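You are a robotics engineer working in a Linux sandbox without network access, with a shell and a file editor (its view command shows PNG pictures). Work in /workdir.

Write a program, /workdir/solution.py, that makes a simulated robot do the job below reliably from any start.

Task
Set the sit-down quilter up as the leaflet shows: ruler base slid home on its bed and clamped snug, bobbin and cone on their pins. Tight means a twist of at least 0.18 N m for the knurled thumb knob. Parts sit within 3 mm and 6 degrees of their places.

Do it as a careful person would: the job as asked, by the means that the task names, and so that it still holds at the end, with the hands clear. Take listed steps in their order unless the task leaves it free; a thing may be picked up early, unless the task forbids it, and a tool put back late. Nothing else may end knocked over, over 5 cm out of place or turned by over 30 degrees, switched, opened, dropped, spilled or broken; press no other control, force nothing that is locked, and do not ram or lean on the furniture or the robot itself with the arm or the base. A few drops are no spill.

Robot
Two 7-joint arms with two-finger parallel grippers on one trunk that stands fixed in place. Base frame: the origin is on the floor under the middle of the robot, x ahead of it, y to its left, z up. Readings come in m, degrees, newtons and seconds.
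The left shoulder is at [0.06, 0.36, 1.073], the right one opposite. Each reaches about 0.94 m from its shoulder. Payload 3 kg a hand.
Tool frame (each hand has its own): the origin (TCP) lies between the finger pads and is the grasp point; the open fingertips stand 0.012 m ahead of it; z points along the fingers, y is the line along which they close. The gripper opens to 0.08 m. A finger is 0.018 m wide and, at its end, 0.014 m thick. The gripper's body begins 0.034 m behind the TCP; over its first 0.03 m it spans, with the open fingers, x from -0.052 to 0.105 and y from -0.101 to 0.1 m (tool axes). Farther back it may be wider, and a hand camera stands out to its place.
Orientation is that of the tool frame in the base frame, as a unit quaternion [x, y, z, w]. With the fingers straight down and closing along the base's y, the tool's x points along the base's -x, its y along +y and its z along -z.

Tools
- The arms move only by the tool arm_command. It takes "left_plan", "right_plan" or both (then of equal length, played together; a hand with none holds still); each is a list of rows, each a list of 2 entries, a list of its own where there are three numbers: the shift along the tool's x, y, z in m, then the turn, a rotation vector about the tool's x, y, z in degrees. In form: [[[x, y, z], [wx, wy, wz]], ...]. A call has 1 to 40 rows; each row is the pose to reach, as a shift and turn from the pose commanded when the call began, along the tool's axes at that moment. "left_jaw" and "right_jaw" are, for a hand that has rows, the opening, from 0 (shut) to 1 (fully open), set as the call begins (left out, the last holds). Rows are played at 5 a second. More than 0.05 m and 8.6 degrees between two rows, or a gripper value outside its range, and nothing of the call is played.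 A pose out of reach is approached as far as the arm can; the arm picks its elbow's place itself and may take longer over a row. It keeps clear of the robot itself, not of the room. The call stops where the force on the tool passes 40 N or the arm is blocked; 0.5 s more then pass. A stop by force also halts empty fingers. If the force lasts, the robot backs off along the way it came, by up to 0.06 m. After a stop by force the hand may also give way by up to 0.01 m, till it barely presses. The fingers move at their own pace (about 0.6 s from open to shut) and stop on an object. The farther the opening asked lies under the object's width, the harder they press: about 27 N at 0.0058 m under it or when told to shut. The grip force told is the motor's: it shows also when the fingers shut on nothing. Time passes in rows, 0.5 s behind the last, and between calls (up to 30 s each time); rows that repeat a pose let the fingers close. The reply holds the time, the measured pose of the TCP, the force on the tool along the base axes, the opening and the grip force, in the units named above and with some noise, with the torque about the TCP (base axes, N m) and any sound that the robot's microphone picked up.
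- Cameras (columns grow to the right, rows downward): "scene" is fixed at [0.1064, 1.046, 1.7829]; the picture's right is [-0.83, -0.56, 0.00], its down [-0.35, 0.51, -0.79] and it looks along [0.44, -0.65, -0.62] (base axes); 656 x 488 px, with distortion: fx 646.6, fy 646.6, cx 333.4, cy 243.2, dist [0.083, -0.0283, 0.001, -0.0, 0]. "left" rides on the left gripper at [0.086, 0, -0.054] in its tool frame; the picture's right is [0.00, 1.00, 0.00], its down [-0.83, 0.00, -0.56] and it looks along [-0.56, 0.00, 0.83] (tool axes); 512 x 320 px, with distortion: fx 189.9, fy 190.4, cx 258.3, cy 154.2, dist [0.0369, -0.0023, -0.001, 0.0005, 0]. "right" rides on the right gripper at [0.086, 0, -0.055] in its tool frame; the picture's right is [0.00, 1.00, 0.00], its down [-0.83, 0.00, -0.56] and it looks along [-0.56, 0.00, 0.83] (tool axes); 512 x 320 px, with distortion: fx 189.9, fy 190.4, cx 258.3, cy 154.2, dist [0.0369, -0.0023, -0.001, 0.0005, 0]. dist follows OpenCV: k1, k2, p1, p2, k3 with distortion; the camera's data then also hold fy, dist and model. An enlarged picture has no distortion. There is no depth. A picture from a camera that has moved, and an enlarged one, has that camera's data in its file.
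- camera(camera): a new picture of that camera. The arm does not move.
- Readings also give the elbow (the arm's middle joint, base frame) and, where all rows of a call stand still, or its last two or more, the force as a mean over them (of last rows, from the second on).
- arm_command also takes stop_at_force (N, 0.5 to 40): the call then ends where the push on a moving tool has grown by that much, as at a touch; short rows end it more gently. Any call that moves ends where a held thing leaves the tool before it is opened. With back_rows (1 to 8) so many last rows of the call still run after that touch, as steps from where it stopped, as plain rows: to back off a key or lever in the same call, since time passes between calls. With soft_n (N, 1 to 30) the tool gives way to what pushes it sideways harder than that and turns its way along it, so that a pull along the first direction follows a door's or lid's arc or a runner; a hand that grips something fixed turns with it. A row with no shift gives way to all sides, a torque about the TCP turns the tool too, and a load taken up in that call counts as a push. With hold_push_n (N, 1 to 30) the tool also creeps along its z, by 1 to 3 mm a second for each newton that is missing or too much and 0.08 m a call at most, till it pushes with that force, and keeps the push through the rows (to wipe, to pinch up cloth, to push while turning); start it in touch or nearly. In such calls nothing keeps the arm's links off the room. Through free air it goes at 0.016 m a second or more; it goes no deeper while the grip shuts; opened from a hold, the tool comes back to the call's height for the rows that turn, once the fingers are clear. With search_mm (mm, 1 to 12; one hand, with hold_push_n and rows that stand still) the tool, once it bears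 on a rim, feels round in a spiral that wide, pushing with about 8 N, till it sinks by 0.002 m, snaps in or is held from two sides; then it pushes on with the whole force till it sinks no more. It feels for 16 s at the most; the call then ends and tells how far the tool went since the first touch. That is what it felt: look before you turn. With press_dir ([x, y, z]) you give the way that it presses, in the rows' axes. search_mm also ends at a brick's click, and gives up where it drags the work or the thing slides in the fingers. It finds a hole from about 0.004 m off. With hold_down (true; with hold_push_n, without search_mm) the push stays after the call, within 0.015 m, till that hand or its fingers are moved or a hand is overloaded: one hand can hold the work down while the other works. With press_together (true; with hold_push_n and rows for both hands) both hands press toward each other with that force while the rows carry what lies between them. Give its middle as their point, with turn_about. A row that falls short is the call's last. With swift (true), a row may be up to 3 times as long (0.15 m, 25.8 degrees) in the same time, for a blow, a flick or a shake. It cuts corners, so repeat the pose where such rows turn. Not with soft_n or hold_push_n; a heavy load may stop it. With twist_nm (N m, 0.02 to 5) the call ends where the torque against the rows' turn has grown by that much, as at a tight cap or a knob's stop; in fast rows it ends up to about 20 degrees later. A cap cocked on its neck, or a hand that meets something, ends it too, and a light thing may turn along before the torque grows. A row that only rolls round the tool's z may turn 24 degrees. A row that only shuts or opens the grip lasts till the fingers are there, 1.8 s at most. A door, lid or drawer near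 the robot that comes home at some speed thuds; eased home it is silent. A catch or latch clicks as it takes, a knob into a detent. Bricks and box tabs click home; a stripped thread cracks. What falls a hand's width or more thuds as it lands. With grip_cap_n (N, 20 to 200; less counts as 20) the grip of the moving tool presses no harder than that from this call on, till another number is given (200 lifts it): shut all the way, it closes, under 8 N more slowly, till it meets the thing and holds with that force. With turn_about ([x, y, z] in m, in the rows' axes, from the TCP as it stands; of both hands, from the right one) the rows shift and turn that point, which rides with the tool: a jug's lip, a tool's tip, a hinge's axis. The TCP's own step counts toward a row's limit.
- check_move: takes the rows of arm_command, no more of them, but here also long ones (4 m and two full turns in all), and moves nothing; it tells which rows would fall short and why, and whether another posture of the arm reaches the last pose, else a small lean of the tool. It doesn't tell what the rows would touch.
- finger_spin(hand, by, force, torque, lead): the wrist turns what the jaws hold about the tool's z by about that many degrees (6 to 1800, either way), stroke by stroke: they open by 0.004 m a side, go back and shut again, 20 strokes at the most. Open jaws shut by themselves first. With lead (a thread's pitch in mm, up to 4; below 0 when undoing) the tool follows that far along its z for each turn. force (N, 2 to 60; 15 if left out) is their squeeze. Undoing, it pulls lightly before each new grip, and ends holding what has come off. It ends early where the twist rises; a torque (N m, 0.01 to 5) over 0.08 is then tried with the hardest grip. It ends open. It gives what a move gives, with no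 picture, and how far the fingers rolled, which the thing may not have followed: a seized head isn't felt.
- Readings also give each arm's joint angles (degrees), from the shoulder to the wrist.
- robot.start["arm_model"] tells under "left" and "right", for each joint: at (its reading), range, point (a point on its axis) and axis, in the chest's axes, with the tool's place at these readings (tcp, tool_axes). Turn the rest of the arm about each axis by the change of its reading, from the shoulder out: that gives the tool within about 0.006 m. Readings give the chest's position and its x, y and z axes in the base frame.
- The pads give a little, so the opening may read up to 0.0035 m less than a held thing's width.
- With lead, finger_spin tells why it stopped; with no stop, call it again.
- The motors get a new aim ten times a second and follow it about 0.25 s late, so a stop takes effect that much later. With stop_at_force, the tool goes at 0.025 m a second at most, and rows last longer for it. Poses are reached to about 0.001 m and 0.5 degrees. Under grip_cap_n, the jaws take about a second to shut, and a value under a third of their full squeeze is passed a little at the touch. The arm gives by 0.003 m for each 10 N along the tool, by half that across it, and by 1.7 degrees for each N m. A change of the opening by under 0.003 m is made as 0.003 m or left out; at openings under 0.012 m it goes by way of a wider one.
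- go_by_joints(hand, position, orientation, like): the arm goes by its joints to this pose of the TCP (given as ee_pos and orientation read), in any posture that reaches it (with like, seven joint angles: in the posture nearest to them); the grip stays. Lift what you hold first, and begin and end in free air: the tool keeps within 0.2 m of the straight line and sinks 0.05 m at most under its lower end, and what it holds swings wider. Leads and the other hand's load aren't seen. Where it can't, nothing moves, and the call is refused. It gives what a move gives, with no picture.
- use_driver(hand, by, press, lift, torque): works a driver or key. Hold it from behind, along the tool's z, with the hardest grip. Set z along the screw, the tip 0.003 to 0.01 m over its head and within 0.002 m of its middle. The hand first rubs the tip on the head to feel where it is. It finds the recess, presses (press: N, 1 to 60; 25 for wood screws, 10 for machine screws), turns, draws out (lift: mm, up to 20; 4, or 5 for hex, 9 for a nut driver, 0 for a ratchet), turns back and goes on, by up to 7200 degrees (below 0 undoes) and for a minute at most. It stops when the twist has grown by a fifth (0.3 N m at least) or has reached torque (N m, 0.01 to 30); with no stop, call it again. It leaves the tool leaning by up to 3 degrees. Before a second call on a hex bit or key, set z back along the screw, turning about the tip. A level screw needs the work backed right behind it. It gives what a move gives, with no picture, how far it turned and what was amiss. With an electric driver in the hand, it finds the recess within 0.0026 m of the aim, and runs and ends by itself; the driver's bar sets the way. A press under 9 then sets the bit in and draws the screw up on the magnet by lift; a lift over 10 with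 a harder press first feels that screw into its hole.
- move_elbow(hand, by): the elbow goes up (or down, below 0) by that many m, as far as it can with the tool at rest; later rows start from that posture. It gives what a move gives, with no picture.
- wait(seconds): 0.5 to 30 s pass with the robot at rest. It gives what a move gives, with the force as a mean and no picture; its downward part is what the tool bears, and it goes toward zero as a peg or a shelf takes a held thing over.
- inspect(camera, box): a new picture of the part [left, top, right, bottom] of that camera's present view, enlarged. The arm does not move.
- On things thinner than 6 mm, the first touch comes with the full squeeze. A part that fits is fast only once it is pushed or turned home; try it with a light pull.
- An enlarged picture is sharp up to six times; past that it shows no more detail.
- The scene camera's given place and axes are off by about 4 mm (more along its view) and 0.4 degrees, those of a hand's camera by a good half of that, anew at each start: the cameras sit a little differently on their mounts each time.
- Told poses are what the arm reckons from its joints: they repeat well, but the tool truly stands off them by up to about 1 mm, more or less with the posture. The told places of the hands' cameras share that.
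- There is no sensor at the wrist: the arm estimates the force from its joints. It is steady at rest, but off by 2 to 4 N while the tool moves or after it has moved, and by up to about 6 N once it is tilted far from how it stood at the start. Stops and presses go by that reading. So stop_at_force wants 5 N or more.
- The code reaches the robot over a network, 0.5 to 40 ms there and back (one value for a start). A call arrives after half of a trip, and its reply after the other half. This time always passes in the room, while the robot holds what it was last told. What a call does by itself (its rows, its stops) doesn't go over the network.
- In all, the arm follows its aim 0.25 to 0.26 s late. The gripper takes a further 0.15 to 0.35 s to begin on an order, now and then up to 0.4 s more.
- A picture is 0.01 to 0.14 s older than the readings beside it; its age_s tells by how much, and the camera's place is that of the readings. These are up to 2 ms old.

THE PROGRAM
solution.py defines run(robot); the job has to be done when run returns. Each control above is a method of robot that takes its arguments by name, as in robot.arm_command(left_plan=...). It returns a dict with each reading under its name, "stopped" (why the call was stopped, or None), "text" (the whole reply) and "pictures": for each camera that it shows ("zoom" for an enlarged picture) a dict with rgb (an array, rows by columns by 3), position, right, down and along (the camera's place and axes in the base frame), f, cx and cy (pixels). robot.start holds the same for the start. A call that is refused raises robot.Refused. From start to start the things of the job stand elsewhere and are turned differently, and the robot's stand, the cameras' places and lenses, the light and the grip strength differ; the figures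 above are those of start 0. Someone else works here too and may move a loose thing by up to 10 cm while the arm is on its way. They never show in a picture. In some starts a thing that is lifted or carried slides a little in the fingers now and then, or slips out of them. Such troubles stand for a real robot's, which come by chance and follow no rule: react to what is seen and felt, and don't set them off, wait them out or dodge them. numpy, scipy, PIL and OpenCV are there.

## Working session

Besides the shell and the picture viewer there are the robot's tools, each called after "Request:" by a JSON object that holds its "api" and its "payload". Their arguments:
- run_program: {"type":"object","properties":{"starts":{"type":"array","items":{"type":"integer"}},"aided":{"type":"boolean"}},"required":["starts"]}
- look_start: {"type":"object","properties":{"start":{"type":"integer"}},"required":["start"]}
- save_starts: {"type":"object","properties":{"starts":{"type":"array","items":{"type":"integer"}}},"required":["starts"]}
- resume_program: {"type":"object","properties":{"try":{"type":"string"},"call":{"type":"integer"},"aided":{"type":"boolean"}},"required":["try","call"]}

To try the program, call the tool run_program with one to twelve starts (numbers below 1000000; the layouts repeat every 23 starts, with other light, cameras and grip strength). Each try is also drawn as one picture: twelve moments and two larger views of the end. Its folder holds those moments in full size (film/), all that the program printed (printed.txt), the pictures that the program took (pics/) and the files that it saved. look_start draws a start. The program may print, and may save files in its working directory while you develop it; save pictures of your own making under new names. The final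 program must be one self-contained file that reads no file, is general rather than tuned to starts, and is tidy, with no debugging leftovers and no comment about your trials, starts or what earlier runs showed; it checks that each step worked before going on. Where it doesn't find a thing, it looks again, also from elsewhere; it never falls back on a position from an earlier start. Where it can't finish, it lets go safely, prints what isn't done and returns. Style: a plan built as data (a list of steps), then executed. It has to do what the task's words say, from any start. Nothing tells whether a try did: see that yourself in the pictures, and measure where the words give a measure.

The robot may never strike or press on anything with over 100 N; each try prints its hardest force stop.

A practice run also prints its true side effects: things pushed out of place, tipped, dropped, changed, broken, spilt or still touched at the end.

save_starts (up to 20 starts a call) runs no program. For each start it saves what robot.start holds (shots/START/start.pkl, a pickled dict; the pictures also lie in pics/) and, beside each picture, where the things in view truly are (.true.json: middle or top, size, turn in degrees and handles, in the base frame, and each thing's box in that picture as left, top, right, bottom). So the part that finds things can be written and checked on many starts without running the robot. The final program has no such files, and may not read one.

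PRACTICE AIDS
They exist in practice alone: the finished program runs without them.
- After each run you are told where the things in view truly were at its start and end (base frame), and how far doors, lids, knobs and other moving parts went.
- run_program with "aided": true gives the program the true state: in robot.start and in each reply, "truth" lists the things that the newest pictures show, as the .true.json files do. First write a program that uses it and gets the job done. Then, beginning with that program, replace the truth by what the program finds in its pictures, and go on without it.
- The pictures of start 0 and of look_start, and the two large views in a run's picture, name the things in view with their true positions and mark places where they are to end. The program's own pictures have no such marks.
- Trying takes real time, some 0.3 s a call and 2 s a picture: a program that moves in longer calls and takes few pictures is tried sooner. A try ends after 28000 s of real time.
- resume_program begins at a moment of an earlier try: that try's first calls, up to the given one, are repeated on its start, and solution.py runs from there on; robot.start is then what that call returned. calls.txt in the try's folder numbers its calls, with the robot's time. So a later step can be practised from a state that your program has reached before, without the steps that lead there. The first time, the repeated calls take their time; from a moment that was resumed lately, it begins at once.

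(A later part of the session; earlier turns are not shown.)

```bash
cd /workdir/dev; cat sim.py; cat x0.py; cat logrob.py; cat g.py
```

```text
"""offline kinematic dry run: python3 sim.py 0 1 r5 ..."""
exec(open('/workdir/dev/g.py').read())
import time,io,contextlib,traceback
SURVEY=pickle.load(open('/workdir/dev/survey.pkl','rb'))
class Fake:
    class Refused(Exception): pass
    def __init__(s,start): s.start=start; s.r=dict(start); s.n=0; s.width={}; s.cmd={}; s.worst=[]; s.hops=0; s.long=0
    def put(s,h,q,gap=None):
        P=s.J.__dict__[h].kin.tool(q)[0]
        s.r.update({h+'_ee_pos':P[:3,3],h+'_orientation':Rotation.from_matrix(P[:3,:3]).as_quat(),h+'_joint angles':q,h+'_mean force':[0,0,0]})
    def arm_command(s,**k):
        s.n+=1; h='left' if 'left_plan' in k else 'right'; H=s.J.__dict__[h]; A=H.aim
        poses=[A@shift(*r[0])@turn(r[1],1) for r in k[h+'_plan']]
        q=H.kin.follow(H.joints,poses+poses[-1:])[0]
        if H.kin.margin(q).min()<0: s.worst.append(('LIMIT',s.step,round(H.kin.margin(q).min(),1)))
        s.put(h,q[-1])
        if h+'_jaw' in k: s.r[h+'_finger_gap']=k[h+'_jaw']*0.08 or s.width[h]
        return dict(s.r,stopped='twist' if 'twist_nm' in k else None)
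    def go_by_joints(s,hand,like,**k):
        s.n+=1; H=s.J.__dict__[hand]; q=np.linspace(H.joints,like,12); s.hops+=1
        if H.part:
            T=H.kin.tool(q); s.long=max(s.long,placed(T@H.seat,H.part.corners)[...,2].min(1).max()-TABLE)
        room=H.transit_room(q) if not H.part else np.minimum(np.minimum(H.arm_room(q),H.room.hand_room(T,H.gap)),H.room.clearance(placed(T@H.seat,H.part.corners),0))
        if room.min()<0.003: s.worst.append(('NEAR',s.step,H.part and H.part.name,round(room.min()*1000)))
        s.put(hand,np.array(like)); return dict(s.r,stopped=None)
class Dry(Job):
    def close_in(s,hand,part,grip,lead): return True
    def check_hold(s,hand): pass
    def confirm(s,*a): pass
    def look_again(s,*a): pass
    def find(s,part): s.note(part,s.poses[part])
    def grasp(s,hand,part,grip): hand.robot.width[hand.side]=grip.width; hand.robot.picks.append(part.name[-4:]+hand.side[0].upper()); return Job.grasp(s,hand,part,grip)
Hand.look=lambda *a: types.SimpleNamespace(hiders=[])
def fit(f,pose,*a,**k): return pose,1.0
def layout(key):
    rnd=key.startswith('r'); rng=np.random.default_rng(int(key.lstrip('r'))); s=int(key.lstrip('r'))%12
    S=SURVEY[s]; T=S['T']; M=on_plane(*S['M'][:2,3],TABLE,yaw_of(S['M']))
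    c=lambda k:np.array(T[k]['centre']); jy=T['jaw']['yaw']
    P={BASE:shift(*c('base')[:2],TABLE)@turn(Z,T['base']['yaw']-90)@BASE.stances[0][0],JAW:on_plane(*c('jaw')[:2],TABLE+0.026,jy),WASHER:shift(*c('washer')[:2],TABLE+0.016),
       KNOB:shift(*c('knob')[:2],TABLE+0.008),BOBBIN:shift(*c('bobbin')[:2],TABLE),CONE:shift(*c('cone')[:2],TABLE),BOARD:on_plane(*(c('knob')[:2]+0.0685*unit(c('jaw')[:2]-c('knob')[:2])),TABLE,jy)}
    if rnd:
        M2=on_plane(rng.choice([.78,.78,.83,.88]),rng.choice([0,.056,.107,.157,.208,.26,.309]),TABLE)
        P={k:M2@inv(M)@v for k,v in P.items()}; M=M2
    return s,M,P,(rng if rnd else None)
def make(key):
    s,M,P,rng=layout(key)
    R=Fake(pickle.load(open(f'/workdir/shots/{s}/start.pkl','rb'))); J=Dry(R); R.J=J; R.picks=[]
    J.place_machine(M); J.table_front=TABLE_FRONT; J.room.table_front=M[0,3]+TABLE_FRONT
    for p in (CONE,BOBBIN) if rng else (): del P[p]
    for p,v in P.items(): J.note(p,v)
    J.room.things['risers']=[b.at(P[BOARD]) for b in RISERS]
    for p in (CONE,BOBBIN) if rng else ():
        while True:
            x=apply(M,(rng.uniform(-.235,.1),rng.uniform(-.56,.1 if p is BOBBIN else -.13),0))
            if J.room.clearance(x[None,None]+np.array([0.01,0.1 if p is BOBBIN else 0.25,0.1])[:,None]*Z,0,('table',))[0]>p.radius+0.015: break
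        J.note(p,shift(*x))
    for h in J.hands: R.put(h.side,h.joints)
    return R,J
if __name__=='__main__':
  for key in sys.argv[1:]:
    R,J=make(key); t=time.time(); out=io.StringIO(); res='ok'
    where='M(%.2f,%.2f) '%tuple(J.machine[:2,3])+' '.join('%s(%d,%d)'%(p.name[:3],*J.on_machine(J.poses[p])[:2,3]*1000) for p in (BOBBIN,CONE))
    with contextlib.redirect_stdout(out):
        for n,(name,*step) in enumerate(PLAN):
            if n==0: continue
            R.step=n; print('STEP',name)
            try: step[0](J,*step[1:])
            except Trouble as e: res=f'FAIL {n} {e}'; break
            except Exception: res=traceback.format_exc(); break
    open(f'/tmp/sim_{key}.txt','w').write(out.getvalue())
    print(key,where,res,'%ds'%(time.time()-t),'calls',R.n,'high %.2f'%R.long,' '.join(R.picks),R.worst[:4] or '',flush=True)
import pickle
def viewpose(point,az,el,dist,roll=0):
    d=turn(Z,az)[:3,:3]@vec(np.cos(np.radians(el)),0,-np.sin(np.radians(el)))
    return aimed(point-dist*d,d,turn(Z,az)[:3,:3]@Y)@turn(Z,roll)@inv(NOMINAL_MOUNT)
def up(P,h): return moved(P,h*Z)
def scenezoom(J,point,r):
    p=J.left.robot.start['pictures']['scene']; d=point-p['position']
    u=p['cx']+p['f']*(d@p['right'])/(d@p['along']); v=p['cy']+p['f']*(d@p['down'])/(d@p['along']); w=p['f']*r/(d@p['along'])
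    J.left.call('inspect',camera='scene',box=[int(max(0,u-1.34*w)),int(max(0,v-w)),int(min(655,u+1.34*w)),int(min(487,v+w))])
def save(J,name='state'):
    r=J.left.robot
    extra={k:v for k,v in J.__dict__.items() if k not in('room','hands','left','right','poses','views')}
    pickle.dump(dict(start=r.start,room={k:[(b.half,b.corner,b.pose) for b in v] for k,v in J.room.things.items()},front=J.room.table_front,extra=extra,poses={p.name:P for p,P in J.poses.items()},
        hands=[dict(mount=h.mount,aim=h.aim,seat=h.seat,trail=h.trail[-40:],width=h.width,part=h.part and h.part.name) for h in J.hands]),open(name+'.pkl','wb'))
    print('SAVED',name,'at call',r.n)
def restore(robot,cls,path):
    S=pickle.load(open(f'/workdir/runs/{path}.pkl','rb')); now=dict(robot.start); robot.start=S['start']
    J=cls(robot); J.left.readings.update(now); J.room.things={k:[Block(-h,h,c,p) for h,c,p in v] for k,v in S['room'].items()}; J.room.table_front=S['front']; J.__dict__.update(S['extra'])
    names={p.name:p for p in LOOSE+[BOARD]}
    J.poses={names[k]:v for k,v in S['poses'].items()}
    for h,d in zip(J.hands,S['hands']): h.__dict__.update(d); h.part=names.get(d['part'])
    return J


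# ---- development harness
import pickle as _pk
class _Log:
    def __init__(s,robot):
        s._r=robot; s.start=robot.start; s.Refused=robot.Refused; s._f=open('log.pkl','wb'); _pk.dump(('start',{},robot.start),s._f); s._f.flush(); s.n=0
    def __getattr__(s,name):
        fn=getattr(s._r,name)
        def call(**k):
            s.n+=1
            try: r=fn(**k)
            except s.Refused as e:
                print(f'[{s.n}] {name} REFUSED {e}'); raise
            _pk.dump((name,k,dict(r)),s._f); s._f.flush()
            if name not in('inspect','camera','check_move'):
                for h in ('left','right'):
                    if h+'_plan' in k or k.get('hand')==h or (name=='wait' and h=='left'):
                        o={a:(round(b,3) if isinstance(b,float) else b) for a,b in k.items() if not a.endswith('_plan') and a not in('position','orientation','like','hand','press_dir')}
                        print(f"[{s.n}] {name[:3]} {h[0]}{len(k.get(h+'_plan',[]))} t{r['t']:.0f} {r[h+'_ee_pos']} F{r.get(h+'_mean force',r[h+'_force'])} M{r[h+'_wrist_torque']} g{r[h+'_finger_gap']}/{r[h+'_grasp_force']} q{[round(x) for x in r[h+'_joint angles']]} {o or ''} {'STOP '+str(r['stopped']) if r['stopped'] else ''}".replace(', ',','))
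                extra=[l for l in r['text'].split('\n') if not l.startswith(('t:','left_','right_','chest')) and 'joints allow a turn' not in l]
                if extra: print('      ',extra)
            return r
        return call
_run=run
def run(robot):
    np.set_printoptions(precision=4,suppress=True,linewidth=160)
    import contextlib,traceback,time
    t0=time.process_time()
    with open('trace.txt','w',buffering=1) as f, contextlib.redirect_stdout(f):
        try: _run(_Log(robot))
        except Exception: traceback.print_exc(file=f)
    print('cpu %.0f'%(time.process_time()-t0), open('trace.txt').read().strip().split('\n')[-1][:200])
import os,sys,glob,json
exec(''.join(open(f).read() for f in sorted(glob.glob('/workdir/dev/[a-z]_*.py'))))
import devlib as D, lib0
from scipy.optimize import least_squares
G=globals()
DM=shift(0.00063,-0.00029,0.00205)@turn(vec(0.16,0.322,-0.048),1)
def V4(run,i,dm=DM):
    f=glob.glob('/workdir/runs/%03d_start0/pics/%03d_*.png'%(run,i))[0][:-4]
    p=lib0.load(f); return View(p,camera_pose(p)@dm)
def VL(L,i,dm=DM):
    p=L[i][2]['pictures']['zoom']; return View(p,camera_pose(p)@dm)
def tri(obs):
    M=np.zeros((3,3)); b=np.zeros(3)
    for v,u in obs:
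        d=unit(v.rays(u)); Q=np.eye(3)-np.outer(d,d); M+=Q; b+=Q@v.eye
    return np.linalg.solve(M,b)
def wire(view,solids,pose,im=None,k=1,col=(255,0,0)):
    im=cv2.resize(view.rgb.astype(np.uint8),None,fx=k,fy=k,interpolation=cv2.INTER_CUBIC) if im is None else im
    for s in solids:
        u=np.clip((view.project(apply(pose,s))+.5)*k-.5,-3000,3000)
        for ring in u: cv2.polylines(im,[np.round(ring*8).astype(np.int32)],True,col,1,cv2.LINE_AA,3)
        if len(s[0])<=8:
            for a,b in zip(*u): cv2.line(im,tuple(np.round(a*8).astype(int)),tuple(np.round(b*8).astype(int)),col,1,cv2.LINE_AA,3)
    return im
from scipy.spatial import cKDTree
def bundle(make,p0,views,reaches=(8,5,3,2.5,2.5),fixed=(),sig=3):
    names=[k for k in p0 if k not in fixed]; p=dict(p0)
    for reach in reaches:
        obs=[]
        F,pose=make(p)
        for vi,v in enumerate(views):
            for fi,f in enumerate(F):
                pts,n=visible_edges(f,pose,v,4,())
                if len(pts)<3: continue
                u=v.project(apply(pose,pts)); e,c=find_edges(v,f.tint,u,n,reach); obs.append((vi,fi,u,n,e,c))
        def off(q):
            F,pose=make(q); out=[]
            for vi,fi,u,n,e,c in obs:
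                pts,m=F[fi].edges(pose,views[vi],1); w=views[vi].project(apply(pose,pts))
                j=cKDTree(np.c_[w,m*10]).query(np.c_[u,n*10])[1]; out.append(np.sum((w[j]-u)*m[j],1))
            return np.concatenate(out)
        o0=off(p); J=np.array([np.clip((off({**p,k:p[k]+0.1})-o0)/0.1,-15,15) for k in names]).T
        e=np.concatenate([o[4] for o in obs]); c=np.concatenate([o[5] for o in obs]); d=np.zeros(len(names))
        for tol in (1,.5,.3,.25,.25):
            w=c/(1+((e-J@d)/(tol*reach))**2)**2/reach**2
            H=J.T*w@J+np.eye(len(names))/sig**2
            d=np.linalg.solve(H,J.T@(w*e)-np.array([p[k]-p0[k] for k in names])/sig**2)
        for k,x in zip(names,d): p[k]+=x
    print('share',np.mean(c*(abs(e-J@d)<1.3)).round(2),' '.join(f'{k}={p[k]:.2f}±{s:.2f}' for k,s in zip(names,np.sqrt(np.diag(inv(H))))))
    return p
def along_x(s): return s[...,[2,0,1]]
def along_y(s): return s[...,[1,2,0]]
def mm(*a): return np.array(a,float)/1000
def dots(views,F,pose,cols=3,k=1,name='a',hiders=()):
    ims=[]
    for v in views:
        im=cv2.resize(v.rgb.astype(np.uint8),None,fx=k,fy=k,interpolation=cv2.INTER_CUBIC)
        for f in F:
            p,n=visible_edges(f,pose,v,5/k,hiders)
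            for u in (v.project(apply(pose,p))+.5)*k-.5: cv2.circle(im,tuple(np.round(u*8).astype(int)),6,(255,0,0),-1,cv2.LINE_AA,3)
        ims.append(im)
    D.show(ims,cols,name)
import pickle,types
def fake(s):
    S=pickle.load(open('/workdir/dev/survey.pkl','rb'))[s]
    rb=types.SimpleNamespace(start=pickle.load(open(f'/workdir/shots/{s}/start.pkl','rb')))
    room=Room(); rd=dict(rb.start); L=Hand(rb,'left',room,rd); R=Hand(rb,'right',room,rd); L.other=R; R.other=L
    M=on_plane(*S['M'][:2,3],TABLE,yaw_of(S['M']))
    room.things['table']=[b.at(M) for b in (TABLE_TOP,TABLE_FRAME,LEAFLET,*REGULATOR)]
    room.things['machine']=[b.at(M) for b in MACHINE_BLOCKS+PINS]
    return S,M,room,L,R
exec(open('/workdir/dev/x0.py').read())
def revive(path,cls=None):
    d=glob.glob('/workdir/runs/'+path.split('/')[0]+'_*')[0]; L=D.readlog(d)
    S=pickle.load(open(d+'/'+path.split('/')[1]+'.pkl','rb'))
    return L,lambda n:restore(types.SimpleNamespace(start=state_at(L,n)),cls or Job,d.split('/')[-1]+'/'+path.split('/')[1])
def state_at(L,n):
    s={}
    for _,_,r in L[:n+1]: s.update(r)
    return s
def view_at(J,L,n):
    h=getattr(J,L[n][1]['camera']); old=dict(h.readings); h.readings.update(state_at(L,n))
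    h.call=lambda *a,**k:L[n][2]; v=h.picture([0,0,1,1]); del h.call; h.readings.update(old); return v
```

```bash
cd /workdir/dev; cat a_geom.py b_kin.py d_model.py
```

```text
"""Set up the sit-down quilter: ruler base, clamp jaw, washer, knob, bobbin, cone."""
import heapq
import itertools

import cv2
import numpy as np
from scipy import ndimage
from scipy.spatial.transform import Rotation

# ---------------------------------------------------------------- geometry

X, Y, Z = np.eye(3)
inv = np.linalg.inv
norm = np.linalg.norm


def vec(*values):
    return np.array(values, float)


def unit(v):
    v = np.asarray(v, float)
    return v / norm(v, axis=-1, keepdims=True)


def frame(rotation=np.eye(3), origin=(0, 0, 0)):
    pose = np.eye(4)
    pose[:3, :3], pose[:3, 3] = rotation, origin
    return pose


def shift(x=0.0, y=0.0, z=0.0):
    return frame(origin=(x, y, z))


def turn(axis, degrees):
    return frame(Rotation.from_rotvec(np.asarray(axis, float) * degrees, degrees=True).as_matrix())


def on_plane(x, y, z, yaw=0.0):
    return shift(x, y, z) @ turn(Z, yaw)


def aimed(origin, z_axis, x_hint):
    """The frame at origin with the given z axis and its x axis toward x_hint."""
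    z_axis = unit(z_axis)
    x_axis = unit(x_hint - z_axis * (z_axis @ x_hint))
    return frame(np.c_[x_axis, np.cross(z_axis, x_axis), z_axis], origin)


def moved(pose, by):
    """The pose shifted along the base axes."""
    return frame(pose[:3, :3], pose[:3, 3] + by)


def apply(pose, points):
    return np.asarray(points, float) @ pose[:3, :3].T + pose[:3, 3]


def yaw_of(pose):
    return np.degrees(np.arctan2(pose[1, 0], pose[0, 0]))


def wrap(degrees):
    return (degrees + 180.0) % 360.0 - 180.0


def angle_between(a, b):
    return np.degrees(np.arccos(np.clip(unit(a) @ unit(b), -1, 1)))


def rotation_to(a, b):
    """Rotation vector (degrees, in a's axes) that takes pose a to pose b."""
    return Rotation.from_matrix(a[:3, :3].T @ b[:3, :3]).as_rotvec(degrees=True)


def apart(a, b):
    return norm(a[:3, 3] - b[:3, 3]), norm(rotation_to(a, b))


def between(a, b, step, degrees):
    """Poses on the straight way from a to b, without a."""
    way, spin = b[:3, 3] - a[:3, 3], rotation_to(a, b)
    count = int(max(1, np.ceil(norm(way) / step), np.ceil(norm(spin) / degrees)))
    return [moved(a @ turn(spin, i / count), way * i / count) for i in range(1, count + 1)]


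def swept(a, b, points, long_way):
    """Poses that pass through the points while they turn about the vertical and lean over from a to b."""
    x, y, z, w = Rotation.from_matrix(b[:3, :3] @ a[:3, :3].T).as_quat()
    yaw = wrap(2 * np.degrees(np.arctan2(z, w)))
    yaw -= 360 * np.sign(yaw) * long_way
    lean = rotation_to(a, turn(Z, -yaw) @ b)
    lengths = np.r_[0, np.cumsum(norm(np.diff(points, axis=0), axis=1) + 1e-9)]
    shares = np.linspace(0, 1, int(max(lengths[-1] / 0.05, np.hypot(yaw, norm(lean)) / 15)) + 2)
    return [frame((turn(Z, k * yaw) @ a @ turn(lean, k))[:3, :3],
                  [np.interp(k * lengths[-1], lengths, axis) for axis in np.transpose(points)]) for k in shares]


# ---------------------------------------------------------------- arm model

UPPER_ARM, ELBOW_OFFSET, FOREARM, WRIST_OFFSET, WRIST_TO_TCP = 0.316, 0.0825, 0.384, 0.088, 0.207
LINKS = [(0, 0, 0), (0, 0, -90), (0, UPPER_ARM, 90), (ELBOW_OFFSET, 0, 90),
         (-ELBOW_OFFSET, FOREARM, -90), (0, 0, 90), (WRIST_OFFSET, WRIST_TO_TCP, 90)]
LINK_FRAMES = [turn(X, twist) @ shift(a, 0, d) for a, d, twist in LINKS]
JOINT_SIGN = vec(1, 1, 1, -1, 1, -1, 1)
JOINT_ZERO = vec(0, 0, 0, 0, 0, 180, 180)
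# Balls that cover the links: link, centre in its frame, radius.
ARM_BALLS = np.array(
    [(1, 0, -0.12, 0, 0.062), (1, 0, -0.18, 0, 0.06), (2, 0, 0, -0.08, 0.06),
     (2, 0.08, 0.05, 0, 0.06), (3, 0, 0, 0.055, 0.06), (3, -0.08, 0.07, 0, 0.06),
     (4, 0, 0, -0.24, 0.058), (4, 0, 0.04, -0.18, 0.052), (4, 0, 0.08, -0.13, 0.036),
     (4, 0, 0.09, -0.08, 0.036), (4, 0, 0.082, 0, 0.052), (4, 0, 0.04, 0, 0.054),
     (5, 0, 0, 0.005, 0.052), (5, 0.045, 0, 0, 0.05), (5, 0.088, 0.04, 0, 0.048),
     (5, 0.088, 0, 0, 0.048), (5, 0.088, -0.035, 0, 0.046)])


def hand_balls(opening):
    """Balls (centre in the tool frame, radius) that cover a hand."""
    balls = [(0, y, z, r) for y in np.linspace(-0.082, 0.082, 11)
             for z, r in ((-0.053, 0.021), (-0.069, 0.021), (-0.085, 0.021))]
    balls += [(0, 0, -0.115, 0.034), (0, 0, -0.14, 0.045)]
    balls += [(-0.04, y, z, 0.0135) for y in (-0.006, 0.006) for z in (-0.052, -0.072)]
    balls += [(0.0905, 0, -0.061, 0.021), (0.065, 0, -0.075, 0.011), (0.048, 0, -0.084, 0.011),
              (0.03, 0, -0.093, 0.011)]
    for side in (-1, 1):
        y = opening / 2
        balls += [(0, side * 0.045, -0.125, 0.03), (0, side * 0.07, -0.12, 0.022), (0, side * 0.09, -0.11, 0.012)]
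        balls += [(x, side * (y + 0.007), z, 0.0068) for x in (-0.003, 0.003) for z in (0.0052, -0.003)]
        balls += [(0, side * (y + 0.012), -0.015, 0.009), (0, side * (y + 0.016), -0.028, 0.011)]
    return np.array(balls)


class Kinematics:
    """One arm. The left one is worked out as the mirror image of the right one."""

    def __init__(self, start, side):
        model = start["arm_model"][side]
        self.outward = 1 if side == "left" else -1
        self.mirror = np.diag([1.0, -self.outward, 1.0, 1.0])
        chest = frame(np.transpose(start["chest axes"]), start["chest position"])
        self.shoulder = chest @ shift(*model["point"][0])
        self.low, self.high = np.array(model["range"]).T

    def frames(self, joints):
        """Link frames (n, 7, 4, 4), unmirrored and from the shoulder, for joint readings (n, 7)."""
        angles = np.radians(np.atleast_2d(joints) * JOINT_SIGN + JOINT_ZERO)
        spin = np.tile(np.eye(4), angles.shape + (1, 1))
        spin[..., 0, 0] = spin[..., 1, 1] = np.cos(angles)
        spin[..., 1, 0] = np.sin(angles)
        spin[..., 0, 1] = -spin[..., 1, 0]
        chain = itertools.accumulate((LINK_FRAMES[i] @ spin[:, i] for i in range(7)), np.matmul)
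        return np.stack(list(chain), 1)

    def tool(self, joints):
        return self.shoulder @ self.mirror @ self.frames(joints)[:, 6] @ self.mirror

    def local(self, pose):
        return self.mirror @ inv(self.shoulder) @ pose @ self.mirror

    def balls(self, joints):
        """Centres (n, k, 3) of the arm's balls in the base frame."""
        links = (self.shoulder @ self.mirror @ self.frames(joints))[:, ARM_BALLS[:, 0].astype(int)]
        return np.einsum("nkij,kj->nki", links[..., :3, :3], ARM_BALLS[:, 1:4]) + links[..., :3, 3]

    def margin(self, joints):
        """Degrees left to the nearest joint limit or to the stretched elbow."""
        joints = np.atleast_2d(joints)
        return np.minimum(np.minimum(joints - self.low, self.high - joints).min(1), joints[:, 3] - 27)

    def solutions(self, pose, step=6.0):
        """All postures that reach the pose, for a sweep of the last joint."""
        goal = self.local(pose)
        last = np.arange(self.low[6] + step / 2, self.high[6], step)
        angle = np.radians(last + JOINT_ZERO[6])[:, None]
        x6 = np.cos(angle) * goal[:3, 0] - np.sin(angle) * goal[:3, 1]
        z6 = np.cross(x6, -goal[:3, 2])
        wrist = goal[:3, 3] - WRIST_TO_TCP * goal[:3, 2] - WRIST_OFFSET * x6
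        reach, line = norm(wrist, axis=1), unit(wrist)
        upper, lower = np.hypot(UPPER_ARM, ELBOW_OFFSET), np.hypot(FOREARM, ELBOW_OFFSET)
        flat = line - z6 * np.sum(line * z6, 1)[:, None]
        found = []
        with np.errstate(invalid="ignore"):
            at_elbow = np.arccos((upper ** 2 + lower ** 2 - reach ** 2) / (2 * upper * lower))
            bend = np.pi - at_elbow + np.arctan(ELBOW_OFFSET / UPPER_ARM) + np.arctan(ELBOW_OFFSET / FOREARM)
            lean = (np.arccos((lower ** 2 + reach ** 2 - upper ** 2) / (2 * lower * reach))
                    + np.arctan(ELBOW_OFFSET / FOREARM))
            swing = np.arccos(np.cos(lean) / norm(flat, axis=1))[:, None]
            for way, back in itertools.product((1, -1), (1, -1)):
                z5 = np.cos(swing) * unit(flat) + way * np.sin(swing) * np.cross(z6, unit(flat))
                y3 = unit(np.cross(line, z5))
                z3 = np.cos(bend)[:, None] * z5 - np.sin(bend)[:, None] * np.cross(y3, z5)
                q1 = np.arctan2(back * z3[:, 1], back * z3[:, 0])
                y1 = np.c_[-np.sin(q1), np.cos(q1), 0 * q1]
                raw = np.c_[q1, back * np.arccos(z3[:, 2]), signed(y1, y3, z3), -bend,
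                            signed(y3, -z6, z5), signed(np.cross(z5, z6), x6, z6), angle]
                joints = (np.degrees(raw) - JOINT_ZERO) * JOINT_SIGN
                found.append((joints - self.low) % 360 + self.low)
            found = np.vstack(found)
            return found[self.margin(found) > 0]

    def follow(self, joints, poses):
        """Postures (n, steps, 7) that n starting postures pass when the tool follows the poses."""
        joints = np.array(np.atleast_2d(joints), float)
        passed = []
        for pose in poses:
            goal = self.local(pose)
            for _ in range(3):
                links = self.frames(joints)
                axes, tip = links[:, :, :3, 2], links[:, 6]
                slide = np.cross(axes, tip[:, None, :3, 3] - links[:, :, :3, 3])
                jacobian = np.concatenate([slide, 0.3 * axes], 2) * JOINT_SIGN[:, None]
                spin = 0.5 * np.cross(tip[:, :3, :3], goal[:3, :3], axis=-2).sum(-1)
                error = np.c_[goal[:3, 3] - tip[:, :3, 3], 0.3 * spin]
                square = jacobian.transpose(0, 2, 1) @ jacobian + 1e-4 * np.eye(6)
                joints += np.degrees(jacobian @ np.linalg.solve(square, error[..., None]))[..., 0]
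            passed.append(joints.copy())
        return np.stack(passed, 1)


def signed(a, b, axis):
    return np.arctan2(np.sum(np.cross(a, b) * axis, -1), np.sum(a * b, -1))


# ---------------------------------------------------------------- what the things look like

TABLE = 0.74

# The machine: origin on the table under the middle of the bed's free end, x to the back, y off that end.
BED_TOP, BED_HALF = 0.14, 0.04
BOBBIN_SEAT, CONE_SEAT = vec(-0.1545, -0.269, 0.033), vec(-0.149, -0.354, 0.0215)
BOBBIN_PIN_LENGTH, CONE_PIN_LENGTH = 0.017, 0.06
BED = Block((-BED_HALF, -0.28, 0.089), (BED_HALF, 0, BED_TOP))
UPPER_WORKS = [Block((-0.046, -0.378, 0), (0.046, -0.272, 0.28)),
               Block((-0.033, -0.395, 0.235), (0.033, -0.09, 0.32)),
               Block((-0.036, -0.1, 0.21), (0.036, -0.025, 0.32)),
               Block((-0.05, -0.15, 0.26), (0, -0.115, 0.3)),
               Block((-0.009, -0.08, 0.155), (0.009, -0.05, 0.21))]
FOOT_PLATES = [(-0.06, -0.396, 0.06, -0.09), (-0.209, -0.396, -0.06, -0.232)]
PINS = [post(0.009, -0.015, BOBBIN_PIN_LENGTH, shift(*BOBBIN_SEAT)), post(0.007, 0, CONE_PIN_LENGTH, shift(*CONE_SEAT))]
MACHINE_BLOCKS = [BED, *UPPER_WORKS] + [Block((*p[:2], 0), (*p[2:], 0.018)) for p in FOOT_PLATES]
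FOOT = Outline([prism(rounded(rectangle(*p), 0.004), 0, 0.017) for p in FOOT_PLATES], dark, [BED, *UPPER_WORKS])
NEEDLE_PLATE = Outline([prism([(-0.0284, -0.0886), (0.0284, -0.0886), (0.0284, -0.0388), (0.0242, -0.0346),
                               (-0.0242, -0.0346), (-0.0284, -0.0388)], BED_TOP, BED_TOP + 0.0058)], dark, UPPER_WORKS)
CONE_PIN = [Outline([round_solid(0.0298, -0.004, 0) + CONE_SEAT, round_solid(0.006, 0, 0.055) + CONE_SEAT], None)]
BOBBIN_PIN = [Outline([round_solid(0.009, bottom, 0) + BOBBIN_SEAT], None,
                      [post(0.003, 0.0002, BOBBIN_PIN_LENGTH, shift(*BOBBIN_SEAT))]) for bottom in (-0.015, -0.0001)]

TABLE_FRONT, TABLE_END = -0.265, 0.45
TABLE_EDGE = Lines([[(TABLE_FRONT, -0.3, 0), (TABLE_FRONT, 0.42, 0), -X]], bright)
TABLE_TOP = Block((TABLE_FRONT, -1.5, -0.04), (0.4, TABLE_END, 0))
TABLE_FRAME = Block((TABLE_FRONT + 0.03, -1.5, -0.14), (0.4, TABLE_END, -0.04))
LEAFLET = Block((0, -0.12, 0), (0.2, 0.45, 0.34), 0, shift(0.118) @ turn(Y, 28))
REGULATOR = [Block((-0.01, -1.3, 0), (0.4, -0.6, 0.07)), Block((-0.22, -1.3, 0), (0, -0.6, 0.014))]

# The ruler base: origin on the plate's underside at the end of its slot, with the machine's axes when it is on.
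PLATE, SLOT_HALF = 0.006, 0.029
FRONT, BACK, OPEN_END, SHUT_END = -0.075, 0.105, -0.14, 0.09
STUD, GUIDE = vec(-0.0808, -0.0552, -0.068), vec(-0.065, -0.0372, -0.068)
BRACKET = [Block((0.04, -0.086, 0), (0.058, 0.002, -0.004)), Block((0.04, -0.086, 0), (0.045, 0.002, -0.062)),
           Block((0.04, -0.075, 0), (0.045, -0.022, -0.082)), Block((0.028, -0.112, -0.052), (0.046, -0.08, -0.062))]
RODS = Block(STUD + (0, -0.007, -0.007), (0.04, GUIDE[1] + 0.004, STUD[2] + 0.007))
PLATE_RIM = rounded([(FRONT, OPEN_END), (-0.0345, OPEN_END), (-SLOT_HALF, -0.1275), (-SLOT_HALF, 0), (SLOT_HALF, 0),
                     (SLOT_HALF, -0.1275), (0.0345, OPEN_END), (BACK, OPEN_END), (BACK, SHUT_END), (FRONT, SHUT_END)],
                    [0.016, 0, 0, 0, 0, 0, 0, 0.016, 0.016, 0.016])
PLATE_UNDERSIDE = Outline([prism(PLATE_RIM, 0, 0.0003)], cream, [RODS, *BRACKET])
PLATE_TOP = Outline([prism(PLATE_RIM, 0, PLATE)], cream, keep=lambda points: points[:, 2] > PLATE - 1e-4)
PLATE_BLOCKS = [Block((FRONT, OPEN_END, 0), (BACK, SHUT_END, PLATE))]


def rod(tip, radius, start, end, end_radius=None):
    """A round solid along x, from start to end behind a rod's tip."""
    return round_solid(radius, start, end, end_radius)[..., [2, 0, 1]] + tip


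ROD_ENDS = [Outline([rod(STUD, 0.0029, 0, 0.0015, 0.0034), rod(STUD, 0.004, 0.003, 0.04), rod(STUD, 0.0061, 0.04, 0.05),
                     rod(GUIDE, 0.0017, 0, 0.002, 0.003), rod(GUIDE, 0.003, 0.002, 0.04)], None, PLATE_BLOCKS,
                    lambda points: points[:, 0] < -0.034),
            Outline([rod(STUD, 0.0029, 0, 0.0001), rod(GUIDE, 0.0017, 0, 0.0001)], None, PLATE_BLOCKS)]


def discs(spots, z, tint, hiders=()):
    return Outline([round_solid(r, z - 0.0001, z + 0.0001, at=(x, y)) for x, y, r in spots], tint, hiders)


class Part:
    """A loose thing.

    Its features are outlines to look for and its blocks the room it takes. Each of its stances lists
    the poses in which it rests on one side. Its twins are poses with the same outline, which only its
    marks tell apart.
    """

    def __init__(self, name, features, blocks, stances, middle, radius, marks=(), twins=(), turned=True, sure=0.55):
        self.name, self.features, self.blocks, self.stances = name, features, blocks, stances
        self.middle, self.radius, self.marks, self.twins = vec(*middle), radius, list(marks), list(twins)
        self.turned, self.sure = turned, sure
        self.corners = np.vstack([apply(block.pose, list(itertools.product(
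            *(np.linspace(-half, half, int(half / 0.02) + 2) for half in block.half)))) for block in blocks])

    def centre(self, pose):
        return apply(pose, self.middle)


def all_round(rest, last=360, step=10):
    return [turn(Z, yaw) @ rest for yaw in range(0, last, step)]


UPRIGHT = [np.eye(4)]


BASE = Part("ruler base", [PLATE_UNDERSIDE], PLATE_BLOCKS + BRACKET + [RODS],
            [all_round(shift(-0.015, -0.025, PLATE) @ turn(X, 180), step=8)], (0.015, -0.025, 0), 0.14, turned=False)

# The jaw: origin in the middle of the face marked OUT, y toward its top.
JAW_THICK, JAW_HOLES = 0.01, [(0.002, -0.025, 0.0045), (-0.016, -0.025, 0.0036)]
JAW_FLIP = shift(z=-JAW_THICK) @ turn(Y, 180)
JAW_CORE = Block((-0.026, -0.038, -0.0095), (0.026, 0.038, -0.0005))
JAW = Part("clamp jaw", [Outline([prism(rectangle(-0.026, -0.038, 0.026, 0.038), -JAW_THICK, 0)], blue)],
           [Block((-0.026, -0.038, -JAW_THICK), (0.026, 0.038, 0))], [all_round(shift(z=JAW_THICK), 180)],
           (0, 0, -0.005), 0.04, [discs(JAW_HOLES, z, unblue, [JAW_CORE]) for z in (0, -JAW_THICK)],
           [turn(Z, 180), JAW_FLIP, JAW_FLIP @ turn(Z, 180)], turned=False)

# The turned parts: origin in the middle of the face that they stand on.
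WASHER_THICK, KNOB_HEAD, KNOB_LENGTH, BOBBIN_HEIGHT = 0.0049, 0.0202, 0.048, 0.011
KNOB_LYING, CONE_LYING = shift(-0.02, 0, 0.0137) @ turn(Y, 90), shift(-0.048, 0, 0.0245) @ turn(Y, 93.5)
WASHER = Part("washer", [Outline([round_solid(0.0109, 0, WASHER_THICK)], yellow)], [post(0.0109, 0, WASHER_THICK)],
              [UPRIGHT], (0, 0, 0.0025), 0.011)
KNOB = Part("knob", [Outline([round_solid(0.0137, 0, KNOB_HEAD), round_solid(0.0075, KNOB_HEAD, KNOB_LENGTH)], None),
                     discs([(0, 0, 0.00415)], KNOB_LENGTH, dark, [post(0.006, 0, KNOB_LENGTH - 0.0005)])],
            [post(0.014, 0, KNOB_HEAD), post(0.008, 0, KNOB_LENGTH)], [UPRIGHT, all_round(KNOB_LYING)],
            (0, 0, 0.02), 0.022, sure=0.45)
BOBBIN = Part("bobbin", [Outline([round_solid(0.0125, 0, BOBBIN_HEIGHT)], brassy)], [post(0.0125, 0, BOBBIN_HEIGHT)],
              [UPRIGHT], (0, 0, 0.0055), 0.013)
CONE = Part("cone", [Outline([round_solid(0.0235, 0.0088, 0.0868, 0.019)], purple)],
            [post(0.0245, 0, 0.05), post(0.0215, 0, 0.087), post(0.011, 0, 0.1)], [UPRIGHT, all_round(CONE_LYING)],
            (0, 0, 0.048), 0.035)

# The board that the clamp's parts are laid out on, the jaw and the washer on risers.
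BOARD_TOP, RISER_TOP = 0.008, 0.016
BOARD = Part("parts board", [Outline([prism(rectangle(-0.09, -0.04, 0.09, 0.04), 0, BOARD_TOP)], brassy)],
             [Block((-0.09, -0.04, 0), (0.09, 0.04, BOARD_TOP))], [all_round(np.eye(4), 180)], (0, 0, 0.004), 0.08,
             turned=False, sure=0.28)
RISERS = [Block((-0.07, -0.036, 0), (0.07, 0.036, RISER_TOP)), Block((-0.02, -0.004, 0), (0.02, 0.004, 0.0215))]
LOOSE = [BASE, JAW, WASHER, KNOB, BOBBIN, CONE]
```

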